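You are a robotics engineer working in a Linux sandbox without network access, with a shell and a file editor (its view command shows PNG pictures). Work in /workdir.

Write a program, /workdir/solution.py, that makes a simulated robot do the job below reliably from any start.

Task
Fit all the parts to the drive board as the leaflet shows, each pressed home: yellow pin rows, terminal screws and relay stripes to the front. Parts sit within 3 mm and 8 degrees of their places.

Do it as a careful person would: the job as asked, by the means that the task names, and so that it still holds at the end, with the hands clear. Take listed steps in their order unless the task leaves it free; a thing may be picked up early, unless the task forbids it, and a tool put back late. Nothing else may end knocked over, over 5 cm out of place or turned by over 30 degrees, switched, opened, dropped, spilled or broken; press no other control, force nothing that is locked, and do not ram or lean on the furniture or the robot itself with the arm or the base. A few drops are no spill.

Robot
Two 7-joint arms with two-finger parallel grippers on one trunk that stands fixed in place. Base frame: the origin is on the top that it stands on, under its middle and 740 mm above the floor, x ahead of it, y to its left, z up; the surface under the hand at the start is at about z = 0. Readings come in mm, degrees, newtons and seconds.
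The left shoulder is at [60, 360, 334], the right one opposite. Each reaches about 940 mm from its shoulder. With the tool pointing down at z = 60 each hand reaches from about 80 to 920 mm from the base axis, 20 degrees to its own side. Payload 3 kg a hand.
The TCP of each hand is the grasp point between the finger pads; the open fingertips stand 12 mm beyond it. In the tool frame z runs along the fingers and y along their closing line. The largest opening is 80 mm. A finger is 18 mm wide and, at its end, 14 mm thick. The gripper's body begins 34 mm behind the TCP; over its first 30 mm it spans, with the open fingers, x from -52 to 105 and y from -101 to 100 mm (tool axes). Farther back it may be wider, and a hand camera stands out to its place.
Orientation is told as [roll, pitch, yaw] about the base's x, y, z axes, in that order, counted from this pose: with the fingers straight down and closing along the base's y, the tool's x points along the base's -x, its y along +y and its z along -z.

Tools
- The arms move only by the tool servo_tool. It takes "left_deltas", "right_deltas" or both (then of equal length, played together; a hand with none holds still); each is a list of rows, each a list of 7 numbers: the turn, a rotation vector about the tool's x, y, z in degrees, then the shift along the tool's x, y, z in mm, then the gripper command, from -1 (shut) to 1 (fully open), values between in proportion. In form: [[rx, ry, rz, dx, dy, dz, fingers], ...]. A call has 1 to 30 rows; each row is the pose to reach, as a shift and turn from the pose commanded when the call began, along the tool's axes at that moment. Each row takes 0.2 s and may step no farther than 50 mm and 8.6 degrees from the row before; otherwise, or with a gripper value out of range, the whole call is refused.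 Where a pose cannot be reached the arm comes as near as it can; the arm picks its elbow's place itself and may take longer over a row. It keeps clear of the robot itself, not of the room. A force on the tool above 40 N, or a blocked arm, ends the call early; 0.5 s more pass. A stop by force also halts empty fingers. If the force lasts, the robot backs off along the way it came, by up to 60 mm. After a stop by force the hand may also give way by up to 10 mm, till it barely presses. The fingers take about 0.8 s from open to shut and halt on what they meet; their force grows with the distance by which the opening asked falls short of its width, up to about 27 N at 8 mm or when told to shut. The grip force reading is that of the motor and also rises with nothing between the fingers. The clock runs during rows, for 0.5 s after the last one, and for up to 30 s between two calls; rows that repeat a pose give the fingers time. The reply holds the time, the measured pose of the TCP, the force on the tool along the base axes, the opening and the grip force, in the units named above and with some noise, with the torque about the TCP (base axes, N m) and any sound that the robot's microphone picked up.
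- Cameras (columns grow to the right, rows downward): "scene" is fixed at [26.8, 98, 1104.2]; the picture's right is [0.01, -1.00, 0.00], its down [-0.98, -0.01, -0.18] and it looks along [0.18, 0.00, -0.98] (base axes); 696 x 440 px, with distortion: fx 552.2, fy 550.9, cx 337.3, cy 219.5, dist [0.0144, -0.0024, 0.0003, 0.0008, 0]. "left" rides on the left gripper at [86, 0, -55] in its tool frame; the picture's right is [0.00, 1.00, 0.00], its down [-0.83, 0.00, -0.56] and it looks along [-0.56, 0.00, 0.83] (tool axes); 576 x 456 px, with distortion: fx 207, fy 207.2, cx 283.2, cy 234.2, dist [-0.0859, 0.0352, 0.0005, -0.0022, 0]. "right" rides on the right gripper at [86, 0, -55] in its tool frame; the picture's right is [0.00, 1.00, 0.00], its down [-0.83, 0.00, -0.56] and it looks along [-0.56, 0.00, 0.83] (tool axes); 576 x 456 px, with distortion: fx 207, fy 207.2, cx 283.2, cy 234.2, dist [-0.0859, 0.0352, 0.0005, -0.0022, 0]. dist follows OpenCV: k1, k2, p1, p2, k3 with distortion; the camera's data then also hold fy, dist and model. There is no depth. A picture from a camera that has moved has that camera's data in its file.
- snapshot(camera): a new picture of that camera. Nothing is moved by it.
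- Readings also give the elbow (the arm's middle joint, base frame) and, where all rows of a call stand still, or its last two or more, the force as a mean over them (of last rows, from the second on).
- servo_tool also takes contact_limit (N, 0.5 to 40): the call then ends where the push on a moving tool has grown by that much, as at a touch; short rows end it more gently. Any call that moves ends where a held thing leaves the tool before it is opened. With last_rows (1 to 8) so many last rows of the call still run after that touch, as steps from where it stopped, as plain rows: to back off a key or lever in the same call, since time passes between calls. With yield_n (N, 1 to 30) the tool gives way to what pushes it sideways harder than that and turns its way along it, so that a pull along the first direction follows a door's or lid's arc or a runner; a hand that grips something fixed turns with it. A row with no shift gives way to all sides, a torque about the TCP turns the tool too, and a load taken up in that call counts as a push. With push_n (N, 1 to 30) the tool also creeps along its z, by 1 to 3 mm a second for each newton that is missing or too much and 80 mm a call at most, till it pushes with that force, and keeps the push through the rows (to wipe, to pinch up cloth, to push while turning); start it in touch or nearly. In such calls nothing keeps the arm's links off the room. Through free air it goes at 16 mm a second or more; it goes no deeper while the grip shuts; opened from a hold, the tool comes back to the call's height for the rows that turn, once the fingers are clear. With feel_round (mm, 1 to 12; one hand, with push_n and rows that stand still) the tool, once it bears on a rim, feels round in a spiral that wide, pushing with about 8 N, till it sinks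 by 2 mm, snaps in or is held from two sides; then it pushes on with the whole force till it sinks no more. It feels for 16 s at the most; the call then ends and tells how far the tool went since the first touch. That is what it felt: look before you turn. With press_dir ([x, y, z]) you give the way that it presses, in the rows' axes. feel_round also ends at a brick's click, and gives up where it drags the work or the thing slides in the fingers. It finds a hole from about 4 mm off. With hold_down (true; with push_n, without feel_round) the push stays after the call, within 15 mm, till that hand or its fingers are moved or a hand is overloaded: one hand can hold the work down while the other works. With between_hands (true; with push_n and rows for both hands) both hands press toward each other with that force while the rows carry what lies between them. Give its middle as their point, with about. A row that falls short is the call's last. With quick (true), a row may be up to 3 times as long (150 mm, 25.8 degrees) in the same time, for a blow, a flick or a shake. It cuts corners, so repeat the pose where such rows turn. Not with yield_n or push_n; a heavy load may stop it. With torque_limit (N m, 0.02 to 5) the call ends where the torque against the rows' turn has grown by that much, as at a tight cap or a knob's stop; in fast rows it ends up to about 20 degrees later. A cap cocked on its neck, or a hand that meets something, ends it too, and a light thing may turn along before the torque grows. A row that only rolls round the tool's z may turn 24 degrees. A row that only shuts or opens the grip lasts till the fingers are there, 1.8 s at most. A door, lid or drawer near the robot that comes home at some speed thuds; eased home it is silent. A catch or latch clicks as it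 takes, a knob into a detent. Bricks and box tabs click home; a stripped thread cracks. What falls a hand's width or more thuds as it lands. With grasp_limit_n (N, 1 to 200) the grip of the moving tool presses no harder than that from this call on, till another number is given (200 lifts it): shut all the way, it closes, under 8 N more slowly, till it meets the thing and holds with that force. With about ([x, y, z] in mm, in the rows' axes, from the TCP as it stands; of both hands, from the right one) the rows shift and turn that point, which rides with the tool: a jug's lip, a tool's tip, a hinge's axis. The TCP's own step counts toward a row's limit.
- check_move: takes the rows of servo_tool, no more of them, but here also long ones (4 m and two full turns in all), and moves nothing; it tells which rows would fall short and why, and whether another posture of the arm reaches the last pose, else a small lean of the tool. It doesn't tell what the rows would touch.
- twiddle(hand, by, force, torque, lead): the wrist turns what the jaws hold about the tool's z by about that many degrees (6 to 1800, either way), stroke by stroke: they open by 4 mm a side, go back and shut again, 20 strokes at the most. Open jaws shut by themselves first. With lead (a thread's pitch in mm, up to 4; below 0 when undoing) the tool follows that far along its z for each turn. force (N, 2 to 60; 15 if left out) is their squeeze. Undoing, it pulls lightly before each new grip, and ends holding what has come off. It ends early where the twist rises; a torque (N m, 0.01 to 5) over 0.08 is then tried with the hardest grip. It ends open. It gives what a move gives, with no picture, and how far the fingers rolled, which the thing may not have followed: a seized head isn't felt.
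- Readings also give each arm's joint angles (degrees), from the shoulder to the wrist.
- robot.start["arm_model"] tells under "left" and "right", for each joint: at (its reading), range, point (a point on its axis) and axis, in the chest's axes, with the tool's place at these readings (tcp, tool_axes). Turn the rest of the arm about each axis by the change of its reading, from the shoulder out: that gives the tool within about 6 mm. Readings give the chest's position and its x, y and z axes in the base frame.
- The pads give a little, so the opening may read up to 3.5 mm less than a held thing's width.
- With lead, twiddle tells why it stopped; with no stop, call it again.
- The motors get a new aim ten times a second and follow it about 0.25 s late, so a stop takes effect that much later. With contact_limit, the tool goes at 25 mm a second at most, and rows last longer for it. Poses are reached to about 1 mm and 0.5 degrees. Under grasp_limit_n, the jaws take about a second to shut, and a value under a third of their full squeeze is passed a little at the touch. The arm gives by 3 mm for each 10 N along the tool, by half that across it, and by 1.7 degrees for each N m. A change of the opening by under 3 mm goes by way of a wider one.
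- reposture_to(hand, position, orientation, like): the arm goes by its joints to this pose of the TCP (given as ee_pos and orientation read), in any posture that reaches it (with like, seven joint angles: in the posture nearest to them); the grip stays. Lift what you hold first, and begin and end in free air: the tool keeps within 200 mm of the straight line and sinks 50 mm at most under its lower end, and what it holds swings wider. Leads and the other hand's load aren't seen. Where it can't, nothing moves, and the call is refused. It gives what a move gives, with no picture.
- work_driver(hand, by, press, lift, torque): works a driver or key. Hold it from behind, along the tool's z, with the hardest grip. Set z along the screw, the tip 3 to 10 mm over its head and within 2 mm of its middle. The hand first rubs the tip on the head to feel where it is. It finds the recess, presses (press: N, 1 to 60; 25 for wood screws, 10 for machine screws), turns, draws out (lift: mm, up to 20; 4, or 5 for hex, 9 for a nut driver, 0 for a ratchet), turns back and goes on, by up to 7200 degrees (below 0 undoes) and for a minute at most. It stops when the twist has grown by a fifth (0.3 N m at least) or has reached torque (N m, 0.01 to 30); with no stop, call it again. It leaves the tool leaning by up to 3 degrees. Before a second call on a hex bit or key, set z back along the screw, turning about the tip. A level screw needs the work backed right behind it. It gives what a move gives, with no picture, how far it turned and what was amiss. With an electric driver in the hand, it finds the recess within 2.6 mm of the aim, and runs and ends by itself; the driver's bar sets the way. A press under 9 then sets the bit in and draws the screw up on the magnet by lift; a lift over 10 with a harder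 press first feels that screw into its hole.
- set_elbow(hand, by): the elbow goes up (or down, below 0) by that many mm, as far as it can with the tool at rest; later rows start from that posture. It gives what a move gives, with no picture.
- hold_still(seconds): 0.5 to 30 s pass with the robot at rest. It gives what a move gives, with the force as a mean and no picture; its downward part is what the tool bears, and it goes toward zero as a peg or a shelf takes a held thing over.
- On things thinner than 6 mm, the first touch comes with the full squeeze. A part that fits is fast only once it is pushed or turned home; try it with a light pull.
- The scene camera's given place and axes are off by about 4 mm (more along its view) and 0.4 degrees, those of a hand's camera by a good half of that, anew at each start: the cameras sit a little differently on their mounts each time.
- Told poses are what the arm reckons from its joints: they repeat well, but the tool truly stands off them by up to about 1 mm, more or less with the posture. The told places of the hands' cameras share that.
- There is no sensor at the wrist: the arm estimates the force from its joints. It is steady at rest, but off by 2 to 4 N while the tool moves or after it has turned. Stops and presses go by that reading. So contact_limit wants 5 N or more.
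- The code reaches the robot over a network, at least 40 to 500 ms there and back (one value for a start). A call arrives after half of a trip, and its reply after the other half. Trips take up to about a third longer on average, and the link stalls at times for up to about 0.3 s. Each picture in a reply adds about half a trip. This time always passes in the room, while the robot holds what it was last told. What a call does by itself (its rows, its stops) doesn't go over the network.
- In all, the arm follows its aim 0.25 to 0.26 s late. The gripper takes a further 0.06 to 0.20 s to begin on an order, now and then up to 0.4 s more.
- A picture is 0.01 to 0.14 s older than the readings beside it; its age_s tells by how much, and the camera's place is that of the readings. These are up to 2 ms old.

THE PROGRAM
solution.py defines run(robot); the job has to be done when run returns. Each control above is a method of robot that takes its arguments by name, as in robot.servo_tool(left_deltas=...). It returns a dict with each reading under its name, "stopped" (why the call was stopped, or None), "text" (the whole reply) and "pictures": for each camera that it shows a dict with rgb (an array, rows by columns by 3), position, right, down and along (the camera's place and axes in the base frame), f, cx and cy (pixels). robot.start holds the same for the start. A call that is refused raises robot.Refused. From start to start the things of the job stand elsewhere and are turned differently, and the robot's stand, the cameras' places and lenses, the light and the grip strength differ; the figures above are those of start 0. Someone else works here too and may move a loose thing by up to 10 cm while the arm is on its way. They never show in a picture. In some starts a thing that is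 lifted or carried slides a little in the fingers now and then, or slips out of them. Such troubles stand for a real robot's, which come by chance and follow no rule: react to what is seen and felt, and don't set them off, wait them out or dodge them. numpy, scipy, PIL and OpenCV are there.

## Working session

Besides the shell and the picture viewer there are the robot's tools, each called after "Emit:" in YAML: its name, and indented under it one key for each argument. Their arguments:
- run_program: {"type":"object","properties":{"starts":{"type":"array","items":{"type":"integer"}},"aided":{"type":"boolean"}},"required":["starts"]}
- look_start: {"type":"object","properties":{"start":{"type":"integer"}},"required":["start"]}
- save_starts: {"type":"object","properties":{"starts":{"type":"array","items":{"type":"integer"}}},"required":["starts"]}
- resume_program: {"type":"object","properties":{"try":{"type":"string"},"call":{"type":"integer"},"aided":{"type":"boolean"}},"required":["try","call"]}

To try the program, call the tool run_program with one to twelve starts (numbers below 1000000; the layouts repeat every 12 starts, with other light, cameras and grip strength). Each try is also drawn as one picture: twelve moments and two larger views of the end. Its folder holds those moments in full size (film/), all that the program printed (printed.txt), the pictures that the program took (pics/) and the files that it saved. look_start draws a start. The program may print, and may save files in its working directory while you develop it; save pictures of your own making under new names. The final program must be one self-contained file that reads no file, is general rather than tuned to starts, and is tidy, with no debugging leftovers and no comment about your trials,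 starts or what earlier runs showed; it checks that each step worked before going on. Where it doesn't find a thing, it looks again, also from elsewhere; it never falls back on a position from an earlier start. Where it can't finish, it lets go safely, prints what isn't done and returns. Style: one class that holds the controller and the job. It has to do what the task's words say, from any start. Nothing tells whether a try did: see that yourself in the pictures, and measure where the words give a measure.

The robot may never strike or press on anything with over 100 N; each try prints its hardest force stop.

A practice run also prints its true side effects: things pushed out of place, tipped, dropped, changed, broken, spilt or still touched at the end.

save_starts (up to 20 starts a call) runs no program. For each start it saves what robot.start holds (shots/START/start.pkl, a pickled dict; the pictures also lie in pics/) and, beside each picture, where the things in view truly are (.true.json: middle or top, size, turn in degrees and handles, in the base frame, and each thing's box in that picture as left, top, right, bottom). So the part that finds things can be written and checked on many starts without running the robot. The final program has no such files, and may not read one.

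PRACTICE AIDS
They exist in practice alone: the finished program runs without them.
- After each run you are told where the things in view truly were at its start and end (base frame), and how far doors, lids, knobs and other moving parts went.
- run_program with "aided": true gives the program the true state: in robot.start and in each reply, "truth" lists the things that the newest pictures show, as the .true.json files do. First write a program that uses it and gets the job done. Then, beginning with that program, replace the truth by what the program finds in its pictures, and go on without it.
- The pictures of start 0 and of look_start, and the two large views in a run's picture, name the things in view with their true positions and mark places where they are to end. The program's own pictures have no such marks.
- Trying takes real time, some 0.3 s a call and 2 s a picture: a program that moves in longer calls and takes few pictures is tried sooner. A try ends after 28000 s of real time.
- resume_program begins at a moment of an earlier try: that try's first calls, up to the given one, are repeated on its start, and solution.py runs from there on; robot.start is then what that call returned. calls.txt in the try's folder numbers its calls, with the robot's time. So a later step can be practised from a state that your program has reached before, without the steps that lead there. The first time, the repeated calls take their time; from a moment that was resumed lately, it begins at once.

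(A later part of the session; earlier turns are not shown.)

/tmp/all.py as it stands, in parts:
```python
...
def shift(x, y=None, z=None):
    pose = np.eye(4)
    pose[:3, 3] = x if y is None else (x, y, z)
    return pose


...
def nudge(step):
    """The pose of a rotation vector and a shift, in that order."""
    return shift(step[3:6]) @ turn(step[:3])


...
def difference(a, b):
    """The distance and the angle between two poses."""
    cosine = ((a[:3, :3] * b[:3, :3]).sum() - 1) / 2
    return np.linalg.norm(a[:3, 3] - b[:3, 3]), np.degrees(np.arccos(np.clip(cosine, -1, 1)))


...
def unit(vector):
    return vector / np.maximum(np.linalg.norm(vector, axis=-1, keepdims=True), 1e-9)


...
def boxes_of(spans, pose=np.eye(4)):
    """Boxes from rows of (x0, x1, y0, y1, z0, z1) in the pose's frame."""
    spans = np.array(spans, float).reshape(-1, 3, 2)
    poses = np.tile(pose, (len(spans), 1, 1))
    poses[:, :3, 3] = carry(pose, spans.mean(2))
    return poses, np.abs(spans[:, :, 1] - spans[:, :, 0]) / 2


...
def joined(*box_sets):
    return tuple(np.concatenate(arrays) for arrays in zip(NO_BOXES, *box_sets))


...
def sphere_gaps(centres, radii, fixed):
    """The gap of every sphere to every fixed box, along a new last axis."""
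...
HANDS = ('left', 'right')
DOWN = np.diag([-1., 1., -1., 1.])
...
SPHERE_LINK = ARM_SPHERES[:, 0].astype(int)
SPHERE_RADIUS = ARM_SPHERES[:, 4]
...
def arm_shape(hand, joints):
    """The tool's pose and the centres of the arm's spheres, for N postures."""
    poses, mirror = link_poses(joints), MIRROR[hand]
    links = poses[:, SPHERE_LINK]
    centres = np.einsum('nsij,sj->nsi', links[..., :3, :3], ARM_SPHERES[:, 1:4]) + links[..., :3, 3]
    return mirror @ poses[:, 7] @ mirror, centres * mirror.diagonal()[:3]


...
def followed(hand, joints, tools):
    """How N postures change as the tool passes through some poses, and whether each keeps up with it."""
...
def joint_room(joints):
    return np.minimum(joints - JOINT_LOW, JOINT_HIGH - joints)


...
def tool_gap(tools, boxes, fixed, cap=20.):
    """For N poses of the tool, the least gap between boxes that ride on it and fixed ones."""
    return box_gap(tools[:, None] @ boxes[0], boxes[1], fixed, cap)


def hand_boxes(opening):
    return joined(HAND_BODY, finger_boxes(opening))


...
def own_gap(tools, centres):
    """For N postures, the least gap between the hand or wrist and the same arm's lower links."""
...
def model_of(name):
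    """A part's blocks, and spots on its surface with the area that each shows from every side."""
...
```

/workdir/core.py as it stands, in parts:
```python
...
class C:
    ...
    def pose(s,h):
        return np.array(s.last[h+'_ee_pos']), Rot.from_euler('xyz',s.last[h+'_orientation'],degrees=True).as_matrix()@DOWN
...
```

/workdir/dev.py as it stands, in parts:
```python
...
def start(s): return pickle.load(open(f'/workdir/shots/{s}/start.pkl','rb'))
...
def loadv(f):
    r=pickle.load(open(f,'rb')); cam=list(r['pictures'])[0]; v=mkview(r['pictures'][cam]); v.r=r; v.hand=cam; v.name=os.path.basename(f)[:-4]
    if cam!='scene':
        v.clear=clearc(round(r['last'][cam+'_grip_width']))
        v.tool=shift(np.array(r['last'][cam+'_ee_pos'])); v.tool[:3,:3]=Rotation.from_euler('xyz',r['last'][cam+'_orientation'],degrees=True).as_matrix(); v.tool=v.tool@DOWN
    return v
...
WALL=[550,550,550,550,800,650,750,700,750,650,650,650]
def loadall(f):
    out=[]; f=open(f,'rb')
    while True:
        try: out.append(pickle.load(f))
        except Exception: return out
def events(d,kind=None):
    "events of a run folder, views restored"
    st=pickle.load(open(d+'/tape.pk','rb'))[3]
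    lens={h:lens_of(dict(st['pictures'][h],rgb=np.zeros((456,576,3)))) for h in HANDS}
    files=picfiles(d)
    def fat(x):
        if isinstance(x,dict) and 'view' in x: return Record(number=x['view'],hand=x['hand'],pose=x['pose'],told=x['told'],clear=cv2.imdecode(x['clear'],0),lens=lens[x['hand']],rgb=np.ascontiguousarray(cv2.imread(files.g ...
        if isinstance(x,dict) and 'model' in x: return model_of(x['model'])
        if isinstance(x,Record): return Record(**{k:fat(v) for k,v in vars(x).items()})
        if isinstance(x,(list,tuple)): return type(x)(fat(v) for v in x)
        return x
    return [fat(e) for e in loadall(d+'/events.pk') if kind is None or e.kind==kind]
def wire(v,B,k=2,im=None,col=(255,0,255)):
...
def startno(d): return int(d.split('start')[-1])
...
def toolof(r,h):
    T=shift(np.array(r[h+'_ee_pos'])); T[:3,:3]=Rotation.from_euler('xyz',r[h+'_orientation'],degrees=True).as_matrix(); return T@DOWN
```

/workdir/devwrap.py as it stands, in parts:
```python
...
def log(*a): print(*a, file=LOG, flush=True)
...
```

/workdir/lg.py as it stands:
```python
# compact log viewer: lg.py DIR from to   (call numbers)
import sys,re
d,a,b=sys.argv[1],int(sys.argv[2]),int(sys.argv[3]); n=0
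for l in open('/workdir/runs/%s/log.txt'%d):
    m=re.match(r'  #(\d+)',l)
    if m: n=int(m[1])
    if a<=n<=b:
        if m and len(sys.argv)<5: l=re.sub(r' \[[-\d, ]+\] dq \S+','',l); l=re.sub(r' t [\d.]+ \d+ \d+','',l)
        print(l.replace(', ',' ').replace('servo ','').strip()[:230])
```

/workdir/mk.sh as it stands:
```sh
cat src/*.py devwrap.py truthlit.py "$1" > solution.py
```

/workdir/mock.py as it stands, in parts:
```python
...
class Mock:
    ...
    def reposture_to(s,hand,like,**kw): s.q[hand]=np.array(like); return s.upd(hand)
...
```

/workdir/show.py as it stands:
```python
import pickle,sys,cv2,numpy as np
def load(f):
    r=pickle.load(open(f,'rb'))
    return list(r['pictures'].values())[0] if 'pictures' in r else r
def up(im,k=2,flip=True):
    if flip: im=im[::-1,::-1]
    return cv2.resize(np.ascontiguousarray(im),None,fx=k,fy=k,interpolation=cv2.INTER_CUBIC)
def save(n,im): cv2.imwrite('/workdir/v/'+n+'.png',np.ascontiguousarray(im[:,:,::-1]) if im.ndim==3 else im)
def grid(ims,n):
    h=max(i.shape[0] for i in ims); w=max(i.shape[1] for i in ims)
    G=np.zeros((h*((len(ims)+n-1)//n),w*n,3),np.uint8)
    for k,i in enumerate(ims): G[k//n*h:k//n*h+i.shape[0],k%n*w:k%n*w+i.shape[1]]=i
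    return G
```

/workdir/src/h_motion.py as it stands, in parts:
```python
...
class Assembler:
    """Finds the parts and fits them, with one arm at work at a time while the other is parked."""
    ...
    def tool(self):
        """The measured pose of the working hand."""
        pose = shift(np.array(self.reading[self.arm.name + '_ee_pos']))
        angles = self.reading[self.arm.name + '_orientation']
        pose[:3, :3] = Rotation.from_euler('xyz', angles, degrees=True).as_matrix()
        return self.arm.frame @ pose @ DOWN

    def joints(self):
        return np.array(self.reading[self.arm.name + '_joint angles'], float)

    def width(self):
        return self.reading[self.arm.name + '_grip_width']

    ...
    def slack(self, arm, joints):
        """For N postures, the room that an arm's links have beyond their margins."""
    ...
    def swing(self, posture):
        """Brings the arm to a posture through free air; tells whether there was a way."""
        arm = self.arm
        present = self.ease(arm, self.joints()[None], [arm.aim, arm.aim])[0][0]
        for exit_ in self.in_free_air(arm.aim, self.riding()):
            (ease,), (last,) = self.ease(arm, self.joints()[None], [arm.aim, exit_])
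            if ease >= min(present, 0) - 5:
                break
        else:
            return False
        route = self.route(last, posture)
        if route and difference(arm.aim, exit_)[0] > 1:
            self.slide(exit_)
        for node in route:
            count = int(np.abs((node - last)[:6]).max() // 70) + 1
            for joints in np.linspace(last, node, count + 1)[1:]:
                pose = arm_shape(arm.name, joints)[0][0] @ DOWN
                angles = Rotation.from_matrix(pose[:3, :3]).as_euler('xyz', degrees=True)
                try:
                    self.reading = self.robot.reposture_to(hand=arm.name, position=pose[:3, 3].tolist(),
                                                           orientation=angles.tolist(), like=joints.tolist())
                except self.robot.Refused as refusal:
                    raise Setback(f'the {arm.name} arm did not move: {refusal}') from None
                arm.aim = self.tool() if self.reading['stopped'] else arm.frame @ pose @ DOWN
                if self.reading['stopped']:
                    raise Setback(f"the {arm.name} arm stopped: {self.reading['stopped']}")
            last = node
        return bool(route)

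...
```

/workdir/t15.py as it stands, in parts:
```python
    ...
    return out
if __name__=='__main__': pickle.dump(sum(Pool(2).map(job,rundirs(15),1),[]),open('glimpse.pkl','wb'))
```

```bash
cd /workdir && cat > t17.py <<'EOF'
# reposture refusals vs. my metrics
from dev import *
def state(d,n,E=None):
    T=loadall(d+'/tape.pk'); r=[r for k,name,kw,r in T if k<=n and isinstance(r,dict) and 'time' in r][-1]
    j=Assembler(Record(start=dict(start(0)))); j.reading=r
    e=[e for e in E or loadall(d+'/events.pk') if e.n<=n][-1]; j.walls,j.clutter,j.supports,j.board,j.things=e.walls,e.clutter,e.supports,e.board,[Record(**{**vars(t),'model':model_of(t.model['model'])}) for t in e.things]
    for j.arm in j.arms: j.arm.aim,j.arm.rest,j.arm.opening=j.tool(),j.joints(),j.width()
    return j
if __name__=='__main__':
  for d in sum((rundirs(int(a)) for a in sys.argv[1:]),[]):
    T=loadall(d+'/tape.pk'); E=loadall(d+'/events.pk'); j=state(d,E[0].n,E); last=T[0][3]; ok=[]
    for n,name,kw,r in T:
        if name=='reposture_to':
            h=kw['hand']; a=j.arms[HANDS.index(h)]; o=j.arms[1-HANDS.index(h)]; o.rest=np.array(last[o.name+'_joint angles']); q0,q1=np.array(last[h+'_joint angles']),np.array(kw['like']); Q=np.linspace(q0,q1,30); tl,c=arm_shape(h,Q)
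            g=tool_gap(tl,hand_boxes(0),joined(j.fixed,j.walls,j.clutter,j.supports),200); s=j.slack(a,Q); ow=own_gap(tl,c)
            m=(g[0],g.min(),g[-1],s.min(),s[-1],ow.min(),ow[-1],joint_room(q1).min(),tl[:,2,3].min()-min(tl[[0,-1],2,3]))
            if isinstance(r,str): print(n,h[0],q0.round().astype(int),q1.round().astype(int),np.round(kw['position']),np.round(m).astype(int),r[:12],last[h+'_grip_width'])
            else: ok.append(m)
        if isinstance(r,dict) and 'time' in r: last=r
    print(len(ok),np.sort(ok,0)[:3].round())
EOF
python3 t17.py 16
```

```text
291 l [ 58   2 -34 158 -63  17  57] [  83   13  -58  153 -125  -25   64] [278. 150. 106.] [64 57 62 30 34 68 80  8 -3] it found no  17.0
1222 l [  76    5  -31  127  -49   55 -105] [ 131   16  -74  155  -97   24 -206] [325.  50. 113.] [64 52 52 14 14 52 52  3  0] it found no  18.1
1252 l [ 64 -14 -10 125 -34  55 -62] [ 131   16  -74  155  -97   24 -206] [325.  50. 113.] [200  52  52  14  14  52  52   3   0] it found no  18.1
1284 l [ 20  48  46 115  24  20  80] [ 57 -19  -3 108 -18  75 -55] [398.  -8. 584.] [ 52  42 200  34  34  91  91  66   0] it found no  18.1
1420 l [ 124   16  -82  146 -138    3 -115] [ 77  14 -22 129 -87  11 -52] [ 363. -148.  196.] [ 83  79 129  34  34 122 130  44  -1] it found no  14.3
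1496 r [ 56  65  22  60  11  47 102] [ 65  31  -5 102 -36  43 -61] [435. 211. 171.] [ 58  51  63  25  34 114 118  68   0] it found no  14.6
1522 r [ 58  64  19  60  15  47 100] [ 65  32  -6 104 -41  43 -69] [447. 189. 148.] [ 57  43  53  29  34 114 118  67  -4] it found no  14.6
1551 r [51 53 16 66  7 51 78] [ 72  34  -7 108 -45  34 -77] [374. 224. 109.] [ 58  45  65  34  34 119 122  65   0] it found no  14.6
1577 r [ 56  65  21  60  13  47 101] [ 63  31  -4 100 -34  43 -59] [448. 220. 188.] [ 58  45  63  29  34 114 118  68   0] it found no  14.6
1606 r [55 56 18 70 13 47 94] [ 72  34  -7 108 -45  34 -77] [374. 224. 109.] [ 81  51  65  17  34 114 122  65 -16] it found no  14.6
1635 r [56 57 15 69  5 49 71] [ 72  34  -7 108 -45  34 -77] [374. 224. 109.] [ 76  53  65  29  34 120 122  65 -13] it found no  14.6
440 [[ 41.  35.  41. -12.   1.  34.  43.   1. -52.]
 [ 42.  36.  41.  -4.   1.  36.  43.   1. -42.]
 [ 44.  38.  45.  -2.   2.  43.  45.   2. -35.]]
755 l [ 28  24  23 127 -15  33  52] [ 11 -14  17  91   2 102 -17] [450. 126. 609.] [ 63  42 194  34  34  99  99  77   0] it found no  18.3
214 [[ 40.  37.  40.  -0.   3.  49.  51.   3. -51.]
 [ 45.  37.  46.   3.  11.  49.  53.   4. -23.]
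 [ 46.  37.  46.  10.  13.  51.  57.   5. -19.]]
```

```bash
cd /workdir && cat > a.py <<'EOF'
from t17 import *
for d in rundirs(16):
    T=loadall(d+'/tape.pk'); last=T[0][3]
    for n,name,kw,r in T:
        if name=='reposture_to':
            h=kw['hand']; q0,q1=np.array(last[h+'_joint angles']),np.array(kw['like']); Q=np.linspace(q0,q1,30); tl,c=arm_shape(h,Q); up=tl[:,2,:3]; A=np.degrees(np.arccos(np.clip(up@up[0],-1,1)))
            if last[h+'_grip_width']>2 and last[h+'_grasp_force']>8: print(n,'REF' if isinstance(r,str) else 'ok ','up end %.0f max %.0f'%(A[-1],A.max()),'d %.0f a %.0f'%difference(tl[0],tl[-1]),np.round(q1-q0).astype(int), r[40:] if isinstance(r,str) else (np.array(r[h+'_joint angles'])-q1).round().astype(int))
        if isinstance(r,dict) and 'time' in r: last=r
EOF
python3 a.py
```

```text
138 ok  up end 32 max 32 d 107 a 33 [ -2 -20  12   0 -12   0  31] [0 0 0 0 0 0 0]
139 ok  up end 31 max 31 d 385 a 34 [-19  49  52 -27   8 -30  36] [ 1 -1 -1  0  1  0 -1]
140 ok  up end 22 max 22 d 224 a 24 [  4  19   3  19  -8 -23  27] [ 0  0  0  0  3  0 -2]
286 ok  up end 19 max 19 d 86 a 24 [  4 -10   3  -1 -19   8   7] [-2  2  3  0  3  1 -2]
287 ok  up end 23 max 23 d 124 a 28 [-29 -17  35 -14  -9  12  -1] [-1 -1  1  0 -1  0  1]
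288 ok  up end 18 max 18 d 174 a 25 [-29 -14  37 -15  -5  14  -4] [ 3  0 -3  0  0  0  0]
289 ok  up end 31 max 31 d 110 a 39 [ -1   3   0   9 -40 -26   7] [-2  0  2  0  0  0  0]
290 ok  up end 11 max 11 d 55 a 36 [  4   3  -5   9 -40 -26   7] [-6  0  6  0 -1  0  0]
291 REF up end 17 max 17 d 136 a 66 [ 24  12 -24  -5 -62 -42   7] 
293 ok  up end 34 max 34 d 151 a 39 [ 25 -10  -6   2  63  31 -25] [-4  0  4  0  1  0 -1]
294 ok  up end 8 max 8 d 317 a 26 [ -2  -5  11 -42  -8  40 -14] [ 1  0 -1  0  0  0  1]
295 ok  up end 7 max 7 d 324 a 17 [ -7  -4  16 -42  -7  40 -15] [-3  0  2  0  0  0 -1]
296 ok  up end 24 max 24 d 488 a 44 [ 20  27 -42  46  18 -44  17] [-4 -1  4  0 -1  0  1]
297 ok  up end 39 max 39 d 381 a 67 [ 21  28 -45  47  19 -44  16] [ 0  1  0  0  1  0 -1]
298 ok  up end 32 max 32 d 68 a 43 [ 10  -2 -20   2  25  -8   5] [0 0 0 0 0 0 0]
344 ok  up end 23 max 23 d 41 a 34 [  9  10   8  -1 -20   8   3] [ 0  1  1  0  2  1 -1]
345 ok  up end 33 max 33 d 51 a 65 [ -3 -19  -1  -5 -60  -5 -10] [-1  2  1  0  3 -1 -2]
346 ok  up end 57 max 57 d 382 a 71 [-10 -10  35  -4 -13 -59  22] [-1 -2  2  1  5  1 -5]
347 ok  up end 10 max 10 d 67 a 27 [-11  -2   1  -4 -47  -1  11] [ 0  0  0  0  1  0 -1]
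348 ok  up end 11 max 11 d 99 a 27 [-12  -3   3  -3 -43   0   8] [0 0 0 0 0 0 0]
457 ok  up end 22 max 22 d 253 a 34 [ -8 -22  -9   3 -22  15  28] [ 1  0 -1  0  1  0 -1]
458 ok  up end 37 max 37 d 127 a 55 [ 26  18 -18 -16 -60  -3  14] [0 0 0 0 0 0 0]
459 ok  up end 39 max 39 d 160 a 66 [ 27  18 -20 -16 -59  -3  14] [-2  0  2  0  0  1 -1]
631 ok  up end 8 max 8 d 42 a 17 [  2   0   1  -2   3   4 -17] [0 0 0 0 0 0 0]
632 ok  up end 8 max 37 d 146 a 126 [  -8   -7   10    6   13   37 -245] [0 0 0 0 0 0 0]
1004 ok  up end 24 max 30 d 150 a 169 [-52 -25  51  -8  15  48 157] [ 1  0 -1  0  0  0  0]
1005 ok  up end 24 max 24 d 373 a 135 [-45   3   1  29  34 -19  54] [ 2  0 -2  0  0  0  0]
1033 ok  up end 74 max 74 d 200 a 173 [  -4  -37  -21   15  -15   70 -162] [-2  1  2  0 -1  0  1]
1034 ok  up end 25 max 25 d 180 a 70 [  2  -5  -9  20   3   3 -82] [0 0 0 0 0 0 0]
1152 ok  up end 38 max 38 d 261 a 38 [-12 -20   2  14 -18  34 -13] [-1  0  1  0  0  0  0]
1153 ok  up end 76 max 76 d 290 a 98 [-57  -7  54  39 -36  27 -63] [ 2 -1 -2  0  1 -1  0]
1154 ok  up end 3 max 3 d 175 a 42 [  0   6  17   5 -23  -3  -7] [ 2 -1 -2  0  1 -1  0]
1219 ok  up end 30 max 30 d 248 a 68 [  2 -24 -23   3 -32  28 -44] [0 0 1 0 0 0 0]
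1220 ok  up end 14 max 14 d 346 a 25 [ -3 -23 -12 -16 -12  32 -27] [-7  0  6  0  1  0  0]
1221 ok  up end 40 max 40 d 230 a 148 [  57   10  -44   27  -49  -31 -101] [-5  0  5  0  0  1  0]
1222 REF up end 79 max 79 d 241 a 169 [  56   10  -43   27  -48  -31 -101] 
1224 ok  up end 39 max 43 d 224 a 136 [-41  18  50 -14  49 -13 105] [0 0 0 0 0 0 0]
1225 ok  up end 45 max 45 d 191 a 106 [-17  26  29   2  20 -23  82] [ 1 -1 -1  0  2  1 -2]
1251 ok  up end 28 max 49 d 429 a 169 [  48  -62  -60   10  -60   37 -141] [-4  0  4  0  1 -1  0]
1252 REF up end 69 max 75 d 348 a 133 [  68   30  -64   29  -63  -32 -144] 
1254 ok  up end 28 max 42 d 429 a 169 [-41  60  54 -11  65 -35 138] [ 1 -1 -1  0  2  1 -1]
1284 REF up end 41 max 51 d 560 a 171 [  37  -67  -49   -7  -43   56 -135] 
1307 ok  up end 27 max 27 d 131 a 56 [  5 -23 -10   1 -19  25 -30] [0 0 0 0 0 0 0]
1308 ok  up end 13 max 18 d 184 a 136 [  38   -3  -45   14  -45   -5 -103] [-2  0  2  0 -1  1  1]
1309 ok  up end 68 max 68 d 117 a 138 [  41   -3  -48   14  -44   -5 -103] [-4 -2  4  0 -1  2  1]
1310 ok  up end 45 max 45 d 139 a 76 [ 29   0 -20  13 -19 -15 -47] [-3 -2  3  0  0  2 -1]
1363 ok  up end 23 max 23 d 775 a 175 [-31 -44 -26 -32  22  47 110] [-2  0  1  0  0  0  0]
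1364 ok  up end 23 max 23 d 586 a 35 [ 17  23   9  53  -2 -53  55] [0 0 0 0 0 0 0]
1419 ok  up end 42 max 42 d 189 a 68 [-32 -18   2 -12   7  13  26] [ 0  0  0  0 -1  0  1]
1420 REF up end 67 max 67 d 219 a 110 [-47  -2  60 -17  51   8  63] 
1462 ok  up end 92 max 92 d 347 a 157 [  0   9 -38  -9  53  37  61] [0 0 0 0 0 0 0]
1463 ok  up end 30 max 30 d 139 a 44 [  9  -2  -3   9   4 -21 -35] [ 2  1 -2  0 -1  2  1]
1464 ok  up end 43 max 43 d 353 a 160 [  3  24 -35   6  43  45  92] [-5  0  5  0  0  0  0]
1465 ok  up end 7 max 7 d 76 a 29 [  8   5 -17   1  10   6  13] [-12   0  12   0   0   1   0]
1496 REF up end 11 max 37 d 258 a 164 [   9  -34  -27   43  -48   -5 -162] 
1522 REF up end 4 max 36 d 280 a 155 [   7  -32  -25   44  -56   -4 -169] 
1550 ok  up end 18 max 18 d 141 a 27 [ -6 -11  -3   7  -7   4 -23] [-1  0  1  0 -1  0  1]
1551 REF up end 18 max 34 d 157 a 155 [  21  -19  -24   41  -52  -17 -155] 
1577 REF up end 15 max 38 d 266 a 168 [   7  -34  -25   40  -47   -4 -160] 
1605 ok  up end 5 max 5 d 61 a 9 [-3 -3 -2  3 -2  3 -9] [-1  0  1  0 -1  0  0]
1606 REF up end 5 max 33 d 172 a 141 [  16  -22  -25   37  -58  -13 -171] 
1634 ok  up end 19 max 19 d 69 a 37 [ -1  -8  -4   9  -9   2 -30] [0 0 0 0 0 0 0]
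1635 REF up end 19 max 29 d 149 a 167 [  16  -22  -23   39  -50  -15 -147] 
1661 ok  up end 44 max 44 d 620 a 64 [-29 -55  -6  17  -8  29 -68] [0 0 0 0 0 0 0]
1662 ok  up end 43 max 47 d 503 a 179 [  41   30  -19   24  -55  -39 -112] [-1  0  1  0  0  0  0]
134 ok  up end 15 max 15 d 189 a 74 [ -7 -18   2  -5   9  20 -81] [-3  0  3  0 -1  0  0]
135 ok  up end 12 max 12 d 269 a 151 [  17   12    1   20  -28  -28 -170] [-2  1  2  0 -2  0  2]
192 ok  up end 11 max 11 d 451 a 123 [-10 -62 -27  50  27  11 208] [0 0 0 0 0 0 0]
193 ok  up end 10 max 10 d 348 a 19 [ 11  15   6  24   8 -38  30] [-1  0  1  0 -1  0  0]
398 ok  up end 24 max 24 d 228 a 27 [  1 -10   4 -21  35  25 -11] [-7  0  7  0  0  0  0]
399 ok  up end 36 max 36 d 503 a 128 [  -4  -51   12  -18  -50   70 -101] [0 0 0 0 0 0 0]
400 ok  up end 19 max 19 d 442 a 81 [ 25  36   8   8   9 -39 -35] [0 0 0 0 0 0 0]
401 ok  up end 20 max 20 d 465 a 69 [ 26  36   8   8   9 -39 -35] [0 0 0 0 0 0 0]
579 ok  up end 43 max 43 d 293 a 87 [ -8  -8  20 -38  60  40  23] [ 3  0 -3  0  0  0  0]
580 ok  up end 43 max 43 d 393 a 66 [ 30  19  11  13  15 -10 -22] [-2  0  2  0  0  0  0]
636 ok  up end 0 max 1 d 141 a 156 [  10   14    1  -23    1   10 -197] [-1  0  2  0 -2  0  1]
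663 ok  up end 57 max 57 d 223 a 74 [ -4 -41  -6  47 -28  -2  66] [0 0 0 0 0 0 0]
664 ok  up end 26 max 26 d 81 a 37 [  3  -8   4  27 -35 -14  13] [0 0 0 0 0 0 0]
665 ok  up end 8 max 8 d 122 a 38 [  2  -8   4  27 -35 -15  13] [0 0 0 0 0 0 0]
755 REF up end 2 max 5 d 547 a 34 [-17 -37  -6 -36  17  69 -69] 
775 ok  up end 12 max 12 d 120 a 40 [ 46 -21 -43  13  39   6  15] [-3  0  3  0  0  0  0]
776 ok  up end 12 max 12 d 172 a 22 [ 30  16 -12   3   1 -20  33] [-1  0  0  0  0  0  0]
796 ok  up end 20 max 20 d 50 a 35 [  6   2  -1  -3  -4   4 -28] [ 0 -1  0  0  2  0 -1]
797 ok  up end 39 max 39 d 223 a 117 [   3  -50  -13    2   13   49 -131] [-2  0  2  0  0  0  0]
798 ok  up end 49 max 49 d 78 a 71 [ 23  14 -34  -7  11  -2 -85] [-1  0  1  0 -1  0  1]
857 ok  up end 9 max 9 d 151 a 10 [  1  -9 -10 -12  -2  11 -11] [-6  0  6  0  0  0  0]
858 ok  up end 27 max 27 d 113 a 122 [ 53   6 -52   6 -44 -22 -94] [-4  0  4  0 -1  0  1]
859 ok  up end 62 max 62 d 48 a 135 [ 50   6 -49   6 -44 -22 -94] [-4 -2  4  0 -1  2  0]
860 ok  up end 24 max 24 d 90 a 40 [ 17   3 -10   7 -10  -9 -21] [-3 -2  3  0 -1  2  0]
1055 ok  up end 19 max 19 d 351 a 133 [-10  -1  33 -29 -16   8 -94] [ 1  0 -1  0  0  0  0]
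1056 ok  up end 19 max 19 d 147 a 65 [-17  22  17 -16 -10  13 -57] [0 0 0 0 0 0 0]
1134 ok  up end 6 max 6 d 218 a 10 [-10 -25   0  11  12   9 -10] [-1  0  1  0  0  1  0]
1135 ok  up end 6 max 6 d 367 a 7 [-27 -14   1  49  -1 -30 -29] [ 10   0 -10   0   0   0   0]
1190 ok  up end 0 max 0 d 214 a 174 [-13 -20  -6  25  11  -6 157] [ 5  0 -5  0  0  0 -1]
```

```bash
cd /workdir && cat > a.py <<'EOF'
from t17 import *
R=[]
for d in rundirs(16):
    T=loadall(d+'/tape.pk'); last=T[0][3]; E=loadall(d+'/events.pk'); j=state(d,E[0].n,E)
    for n,name,kw,r in T:
        if name=='reposture_to':
            h=kw['hand']; q0,q1=np.array(last[h+'_joint angles']),np.array(kw['like']); Q=np.linspace(q0,q1,40); tl,c=arm_shape(h,Q)
            if last[h+'_grip_width']>2 and last[h+'_grasp_force']>8:
                P=(tl@shift(0,0,12))[:,:3,3]; g=sphere_gaps(P,0,joined(j.fixed,j.walls,j.clutter,j.supports)).min(1); low=SPHERE_LINK<=3; b=(np.linalg.norm(c[:,low]-P[:,None],axis=-1)-SPHERE_RADIUS[low]).min(1)
                A=tl[:,:3,3]; u=unit(A[-1]-A[0]); dev=np.linalg.norm(np.cross(A-A[0],u),axis=1).max()
                R.append((round(g.min()),n,'REF' if isinstance(r,str) else 'ok',round(g[0]),round(g[-1]),'body',round(b.min()),'dev',round(dev),'z',A[[0,-1],2].round(),A[:,2].min().round()))
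        if isinstance(r,dict) and 'time' in r: last=r
for k,r in enumerate(sorted(R)):
    if k<22 or r[2]=='REF': print(*r)
EOF
python3 a.py
```

```text
53 636 ok 60 55 body 443 dev 6 z [96. 82.] 82.0
55 776 ok 182 55 body 440 dev 7 z [208.  81.] 81.0
56 287 ok 87 60 body 188 dev 16 z [113.  95.] 87.0
58 139 ok 142 106 body 200 dev 58 z [168. 134.] 99.0
58 192 ok 58 153 body 412 dev 46 z [ 85. 380.] 85.0
58 346 ok 97 97 body 283 dev 62 z [151. 132.] 108.0
60 193 ok 153 60 body 411 dev 31 z [380. 102.] 102.0
60 288 ok 61 170 body 215 dev 17 z [ 95. 211.] 95.0
61 291 REF 78 64 body 236 dev 42 z [111. 106.] 102.0
62 1153 ok 75 96 body 378 dev 36 z [186. 117.] 106.0
62 1606 REF 91 69 body 448 dev 20 z [116. 109.] 94.0
63 135 ok 143 63 body 426 dev 21 z [308. 105.] 105.0
63 140 ok 107 73 body 351 dev 18 z [134.  82.] 81.0
63 1419 ok 71 108 body 209 dev 23 z [ 94. 148.] 94.0
64 348 ok 72 64 body 236 dev 7 z [113. 106.] 106.0
64 632 ok 74 71 body 392 dev 14 z [100. 112.] 95.0
64 1635 REF 81 69 body 447 dev 14 z [107. 109.] 94.0
65 138 ok 65 142 body 115 dev 4 z [ 88. 167.] 88.0
65 1363 ok 65 185 body 402 dev 157 z [ 77. 653.] 77.0
65 1522 REF 70 68 body 448 dev 17 z [ 95. 148.] 91.0
66 665 ok 119 66 body 391 dev 3 z [160. 104.] 104.0
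66 1034 ok 157 66 body 396 dev 7 z [198. 106.] 106.0
68 1577 REF 68 84 body 449 dev 10 z [ 93. 188.] 93.0
69 1496 REF 70 85 body 448 dev 13 z [ 95. 171.] 94.0
69 1551 REF 107 69 body 444 dev 18 z [172. 109.] 109.0
72 755 REF 86 290 body 339 dev 95 z [101. 609.] 101.0
74 1222 REF 75 74 body 345 dev 31 z [268. 113.] 113.0
74 1252 REF 228 74 body 345 dev 58 z [434. 113.] 113.0
75 1284 REF 75 338 body 405 dev 57 z [ 84. 584.] 84.0
108 1420 REF 108 166 body 352 dev 18 z [148. 196.] 147.0
```

```bash
cd /workdir && cat > e11.py <<'EOF'
def run(robot):
    h = 'left' if robot.start['left_grip_width'] > 2 else 'right'
    q0 = np.array(robot.start[h + '_joint angles'])
    q1 = np.array(min([([58,2,-34,158,-63,17,57], [83,13,-58,153,-125,-25,64]), ([28,24,23,127,-15,33,52], [11,-14,17,91,2,102,-17]), ([124,16,-82,146,-138,3,-115], [77,14,-22,129,-87,11,-52]), ([56,65,22,60,11,47,102], [65,31,-5,102,-36,43,-61])], key=lambda c: np.abs(q0 - c[0]).max())[1], float)
    def to(f):
        q = q0 + (q1 - q0) * f; pose = arm_shape(h, q)[0][0] @ DOWN
        try:
            r = robot.reposture_to(hand=h, position=pose[:3, 3].tolist(), orientation=Rotation.from_matrix(pose[:3, :3]).as_euler('xyz', degrees=True).tolist(), like=q.tolist())
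            print(f, 'ok', r['time'], np.round(r[h + '_joint angles'] - q)); return True
        except robot.Refused as e: print(f, e)
    print(q0, robot.start['time'])
    at = 0
    for k in range(8):
        for f in (1, .75, .5, .25, .1):
            if to(at + (1 - at) * f): at = at + (1 - at) * f; break
        else: break
        if at == 1: break
EOF
sh mk.sh e11.py
```

```text
(no output)
```

Emit:
resume_program:
  try: "016_start0"
  call: 290

```text
start 0: the program ran to its end; ended at 593 s after 4 calls; force stops 3, the hardest at 44 N; side effects: db gyro is still touched; picture: runs/017_start0/film.png
truly, at the start (base frame, mm): blue processor module middle [225.0, 228.0, 20.0], turned -19.0 degrees; purple gyro module middle [417.0, 501.0, 5.0], turned 83.0 degrees; white radio module middle [194.0, 424.0, 6.0], turned -70.0 degrees; red driver module middle [445.0, 360.0, 11.0], turned 20.0 degrees; green terminal plug middle [214.0, 157.0, 6.0], turned 84.0 degrees; red driver module middle [442.0, 452.0, 11.0], turned -8.0 degrees; green terminal plug middle [256.0, -167.0, 10.0], turned -68.0 degrees; red driver module middle [418.0, 19.0, 11.0], turned 131.0 degrees; green terminal plug middle [149.0, 106.0, 10.0], turned 160.0 degrees; orange terminal plug middle [185.0, -167.0, 10.0], turned 58.0 degrees; black relay middle [428.0, -65.0, 23.0], turned -90.0 degrees; black relay middle [426.0, -244.0, 18.0], turned -82.0 degrees; red blade fuse middle [290.0, -275.0, 2.0], turned 140.0 degrees; blue blade fuse middle [475.0, -54.0, 2.0], turned -94.0 degrees; yellow blade fuse middle [417.0, 45.0, 2.0], turned 43.0 degrees; leaflet middle [584.0, 209.0, 133.0], turned -87.0 degrees
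truly, at the end (base frame, mm): blue processor module middle [225.0, 228.0, 20.0], turned -19.0 degrees; purple gyro module middle [281.0, 145.0, 94.0], turned -91.0 degrees; white radio module middle [278.0, 98.0, 28.0], turned -90.0 degrees; red driver module middle [445.0, 360.0, 11.0], turned 20.0 degrees; green terminal plug middle [214.0, 157.0, 6.0], turned 84.0 degrees; red driver module middle [442.0, 452.0, 11.0], turned -8.0 degrees; green terminal plug middle [256.0, -167.0, 10.0], turned -68.0 degrees; red driver module middle [418.0, 19.0, 11.0], turned 131.0 degrees; green terminal plug middle [149.0, 106.0, 10.0], turned 160.0 degrees; orange terminal plug middle [185.0, -167.0, 10.0], turned 58.0 degrees; black relay middle [428.0, -65.0, 23.0], turned -90.0 degrees; black relay middle [426.0, -244.0, 18.0], turned -82.0 degrees; red blade fuse middle [290.0, -275.0, 2.0], turned 140.0 degrees; blue blade fuse middle [475.0, -54.0, 2.0], turned -94.0 degrees; yellow blade fuse middle [417.0, 45.0, 2.0], turned 43.0 degrees; module pad middle [320.0, 402.0, 7.0], turned -90.0 degrees
[ 58.2   1.7 -33.8 158.  -62.9  17.2  57.1] 589.0
1 it found no way there; nothing moved
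0.75 it found no way there; nothing moved
0.5 ok 590.9 [-5. -1.  5.  0.  2.  1. -2.]
1.0 ok 592.5 [-1.  0.  1. -0. -1.  0.  1.]
```

```bash
cd /workdir; sed -n '286,293p' runs/016_start0/calls.txt | cut -c1-200; ls runs/016_start0; grep -n -i wall runs/016_start0/*.txt | head -5 | cut -c1-200; wc -l runs/016_start*/calls.txt
```

```text
286 581.6 s reposture_to
287 583.5 s reposture_to
288 585.4 s reposture_to
289 587.2 s reposture_to
290 589.0 s reposture_to
291 590.6 s servo_tool
292 593.5 s reposture_to
293 595.6 s reposture_to
calls.txt
events.pk
film
film.png
log.txt
pics
printed.txt
solution.py
tape.pk
 2470 runs/016_start0/calls.txt
 1661 runs/016_start1/calls.txt
 4131 total
```

```bash
cd /workdir && cat > t18.py <<'EOF'
# closest approaches to the true left wall
from dev import *
for d in sum((rundirs(int(a)) for a in sys.argv[1:]),[]):
    T=loadall(d+'/tape.pk'); last=T[0][3]; W=boxes_of([(-900,1500,WALL[startno(d)%12],1500,-200,2000)]); R=[]
    for n,name,kw,r in T[1:]:
        if isinstance(r,dict) and 'time' in r:
            h='left'; q0,q1=np.array(last[h+'_joint angles']),np.array(r[h+'_joint angles'])
            if np.abs(q0-q1).max()>.5:
                Q=np.linspace(q0,q1,20) if name!='servo_tool' else followed(h,q0[None],np.array([toolof(last,h)@nudge(np.array(x)) for x in kw['left_deltas']]))[0][0]
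                Q=np.r_[Q,q1[None]]; tl,c=arm_shape(h,Q); s=sphere_gaps(c,SPHERE_RADIUS,W)[...,0]; g=tool_gap(tl,hand_boxes(0),W,99)
                R.append((round(min(s.min(),g.min())),n,name[:5],'arm %.0f end %.0f sph %d hand %.0f'%(s.min(),s[-1].min(),s.min(0).argmin(),g.min()),r['left_force'],'dq %.0f'%np.abs(q1-(kw.get('like') or Q[-2])).max()))
            last=r
    print(d[-10:]); [print(' ',*r) for r in sorted(R)[:6]]
EOF
python3 t18.py 16; grep -o "{'[a-z_ ]*'" runs/016_start*/log.txt | sort | uniq -c; grep "short" runs/016_start0/log.txt | cut -c1-20,150-420 | head
```

```text
016_start0
  2 2184 repos arm 2 end 2 sph 18 hand 58 [-1.4, -2.0, 4.8] dq 61
  2 2185 repos arm 2 end 40 sph 18 hand 99 [-3.5, -2.7, 5.0] dq 3
  5 280 servo arm 28 end 29 sph 33 hand 5 [-0.6, 1.0, -3.9] dq 0
  5 299 servo arm 28 end 29 sph 33 hand 5 [1.9, 0.7, 0.0] dq 4
  5 338 servo arm 27 end 28 sph 33 hand 5 [-1.6, -1.4, 0.7] dq 9
  5 340 servo arm 28 end 28 sph 33 hand 5 [1.5, 1.3, 1.0] dq 0
016_start1
  4 573 servo arm 35 end 35 sph 27 hand 4 [1.1, -0.8, -1.0] dq 1
  4 575 servo arm 34 end 35 sph 27 hand 4 [1.1, -0.2, -0.3] dq 0
  4 577 servo arm 35 end 36 sph 27 hand 4 [0.8, 1.2, -0.4] dq 0
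  13 538 servo arm 42 end 42 sph 18 hand 13 [-7.6, -1.4, 1.7] dq 1
  15 540 servo arm 37 end 37 sph 18 hand 15 [-6.7, -1.7, 3.1] dq 0
  16 560 servo arm 56 end 56 sph 5 hand 16 [2.5, -0.2, -2.4] dq 0
     11 runs/016_start0/log.txt:{'hand'
     18 runs/016_start0/log.txt:{'heard'
      1 runs/016_start1/log.txt:{'hand'
     13 runs/016_start1/log.txt:{'heard'
```

```bash
cd /workdir && python3 lg.py 016_start0 2181 2186 x | cut -c1-170; cat > a.py <<'EOF'
from dev import *
for d in rundirs(16):
    T=loadall(d+'/tape.pk'); last=T[0][3]
    for n,name,kw,r in T[1:]:
        if isinstance(r,dict) and 'time' in r:
            if 'like' in kw:
                h=kw['hand']; e=np.array(r[h+'_joint angles'])-kw['like']
                el=np.linalg.norm(arm_shape(h,np.array(r[h+'_joint angles']))[1]-arm_shape(h,np.array(kw['like']))[1],axis=-1).max()
                if el>22: print(n,h,np.round(last[h+'_joint angles']),np.round(kw['like']),e.round(),el.round())
            last=r
EOF
python3 a.py; grep -o 'dq [0-9]*' runs/016_start*/log.txt | awk '{if($2>12) print $2}' | sort -n | tr '\n' ' '
```

```text
#2181 l 3 [425.9 388.0 55.3] [5.4 -8.2 -34.9] [-14 13 15 164 25 -7 -59] dq 1.0 F [-2.8 -2.0 4.2] w 0.0 19.5  t 4536.8 3362 921
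FIT red driver module e1.4 c0.8 r0.32 rest [442.6 451.3  11.1] [8.6 0. ] TRUE [443.0 451.0 11.0] 8.0 0
PLAN left x c2.7 w1.4 width 9.0 G [-2.   3.2 24.6] [5 0.1 s58]>[5 0.0 s70] SOCKET
SETBACK the left arm finds no way there
SETBACK no camera can get a view
#2183 l 3 [389.0 388.0 107.8] [5.4 -8.3 -34.9] [-24 -6 29 172 37 3 -66] dq 6.0 F [-1.9 -1.1 2.4] w 0.0 19.5  t 4542.2 3368 925
#2184 repos l 0 [470.1 307.8 633.4] [79.8 -15.5 -92.1] [29 -42 1 134 110 -26 -181] dq 61.0 F [-1.4 -2.0 4.8] w 0.0 20.1 stopped (left hand): the arm was blocked (forearm 
SETBACK the left arm stopped: stopped (left hand): the arm was blocked (forearm on something outside); the commanded pose is now the measured one
#2185 repos l 0 [574.5 177.8 518.5] [61.4 -42.4 -99.6] [36 -22 -7 133 93 -1 -139] dq 3.0 F [-3.5 -2.7 5.0] w 0.0 20.6  t 4550.8 3372 926
#2186 repos l 0 [202.0 -143.9 842.9] [81.4 3.9 176.7] [77 -25 -3 104 42 27 -137] dq 1.0 F [-2.8 -3.2 7.0] w 0.0 19.7  t 4552.9 3373 926
43 left [  45.   -3.  -17.  158.    0.   48. -189.] [ 27.   1.  14. 155. -42.  37.  84.] [ 18.  -0. -18.  -0.   1.  -0.  -1.] 23.0
113 left [  94.   35. -100.  160.   60.   83. -156.] [  92.   61.  -86.  167.   66.   93. -180.] [-0. -4. -1.  0. -2. -4.  1.] 25.0
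117 left [  92.   57.  -87.  167.   64.   89. -178.] [ 107.   21.  -80.  145.   37.  101. -172.] [-3. -6.  3.  1. -3. -3.  4.] 34.0
1330 left [  91.    4.  -36.  142.  -73.   41. -171.] [  59.   -1.   -9.  128.  -47.   52. -135.] [ 27.  -0. -27.  -0.  -1.   0.   0.] 34.0
2184 left [-24.  -6.  29. 172.  37.   3. -66.] [  -5.  -60.   10.  149.   55.   14. -120.] [ 34.  18.  -9. -15.  55. -39. -61.] 171.0
2273 left [ 108.   19.  -95.  171.   59.   26. -190.] [ 132.   14. -104.  168.  106.   -0. -193.] [-2.  6.  4.  2. -4.  6.  7.] 37.0
241 right [ 35.  26.  25. 114. -68.  38.  77.] [ 61.  28.   4. 133.  -1. -12. -15.] [  2.  -0.  -4.  -0. -13.  -0.  12.] 26.0
1276 left [  76.   10.   -3.  148.  -70.   39. -194.] [ 31.  -3.  10. 126. -19.  67. -50.] [ 17.   0. -17.  -0.  -1.   0.   1.] 22.0
13 13 14 17 17 18 24 27 49 61 
```

```bash
cd /workdir && cat > a.py <<'EOF'
from dev import *
T=loadall(rundirs(16)[0]+'/tape.pk')
for n,name,kw,r in T[2183:2186]:
    print(n,{k:np.round(v) for k,v in kw.items() if k in('position','orientation','like')},r['time'],r['text'][:300] if n==2184 else '')
q0=np.array(T[2183][3]['left_joint angles']); q1=np.array(T[2184][2]['like']); Q=np.linspace(q0,q1,6); tl,c=arm_shape('left',Q); print(tl[:,:3,3],own_gap(tl,c),(550-c[...,1]-SPHERE_RADIUS).min(1))
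# durations vs joint travel
R=[]
for d in rundirs(16):
    T=loadall(d+'/tape.pk'); L=open(d+'/log.txt').read()
    for a,b in zip(T,T[1:]):
        if a[1]==b[1]=='reposture_to' and isinstance(a[3],dict) and isinstance(b[3],dict) and a[2]['hand']==b[2]['hand']:
            h=b[2]['hand']; R.append((b[0],b[3]['time']-a[3]['time'],np.abs(np.subtract(a[3][h+'_joint angles'],b[3][h+'_joint angles'])).max()))
R=np.array(R); p=np.polyfit(R[:,2],R[:,1],1); e=R[:,1]-np.polyval(p,R[:,2]); print(p,len(R),np.sort(e)[[0,5,-20,-10,-5,-4,-3,-2,-1]],R[np.argsort(e)[-4:]])
EOF
python3 a.py
```

```text
2183 {} 4542.2 
2184 {'position': array([433., 333., 681.]), 'orientation': array([ 81., -16., -98.]), 'like': array([  -5.,  -60.,   10.,  149.,   55.,   14., -120.])} 4547.9 time: 4547.9
left_ee_pos: [470.1, 307.8, 633.4]
left_orientation: [79.8, -15.5, -92.1]
left_force: [-1.4, -2.0, 4.8]
left_ft_torque: [-0.23, 1.27, 0.5]
left_grip_width: 0.0
left_grasp_force: 20.1
left_joint angles: [28.8, -42.1, 0.9, 134.0, 109.7, -25.6, -180.8]
left_elbow: [-73.0, 431.0, 623.9]
rig
2185 {'position': array([574., 178., 519.]), 'orientation': array([  61.,  -42., -100.]), 'like': array([  39.,  -22.,   -9.,  133.,   93.,   -2., -140.])} 4550.8 
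[[389.74 387.56 108.35]
 [457.29 391.52 198.24]
 [500.92 383.47 308.41]
 [513.75 367.14 431.61]
 [491.38 348.14 558.99]
 [432.59 333.24 680.7 ]] [ 90.36 119.97 130.23 129.95 130.9  133.17] [59.43 57.56 56.   54.76 53.84 53.26]
[0.02 1.06] 366 [-0.25 -0.22  0.64  0.81  0.84  0.85  0.86  0.86  0.91] [[ 768.     2.4   21.8]
 [ 110.     3.2   56.9]
 [ 401.     2.8   39. ]
 [2185.     2.9   41.4]]
```

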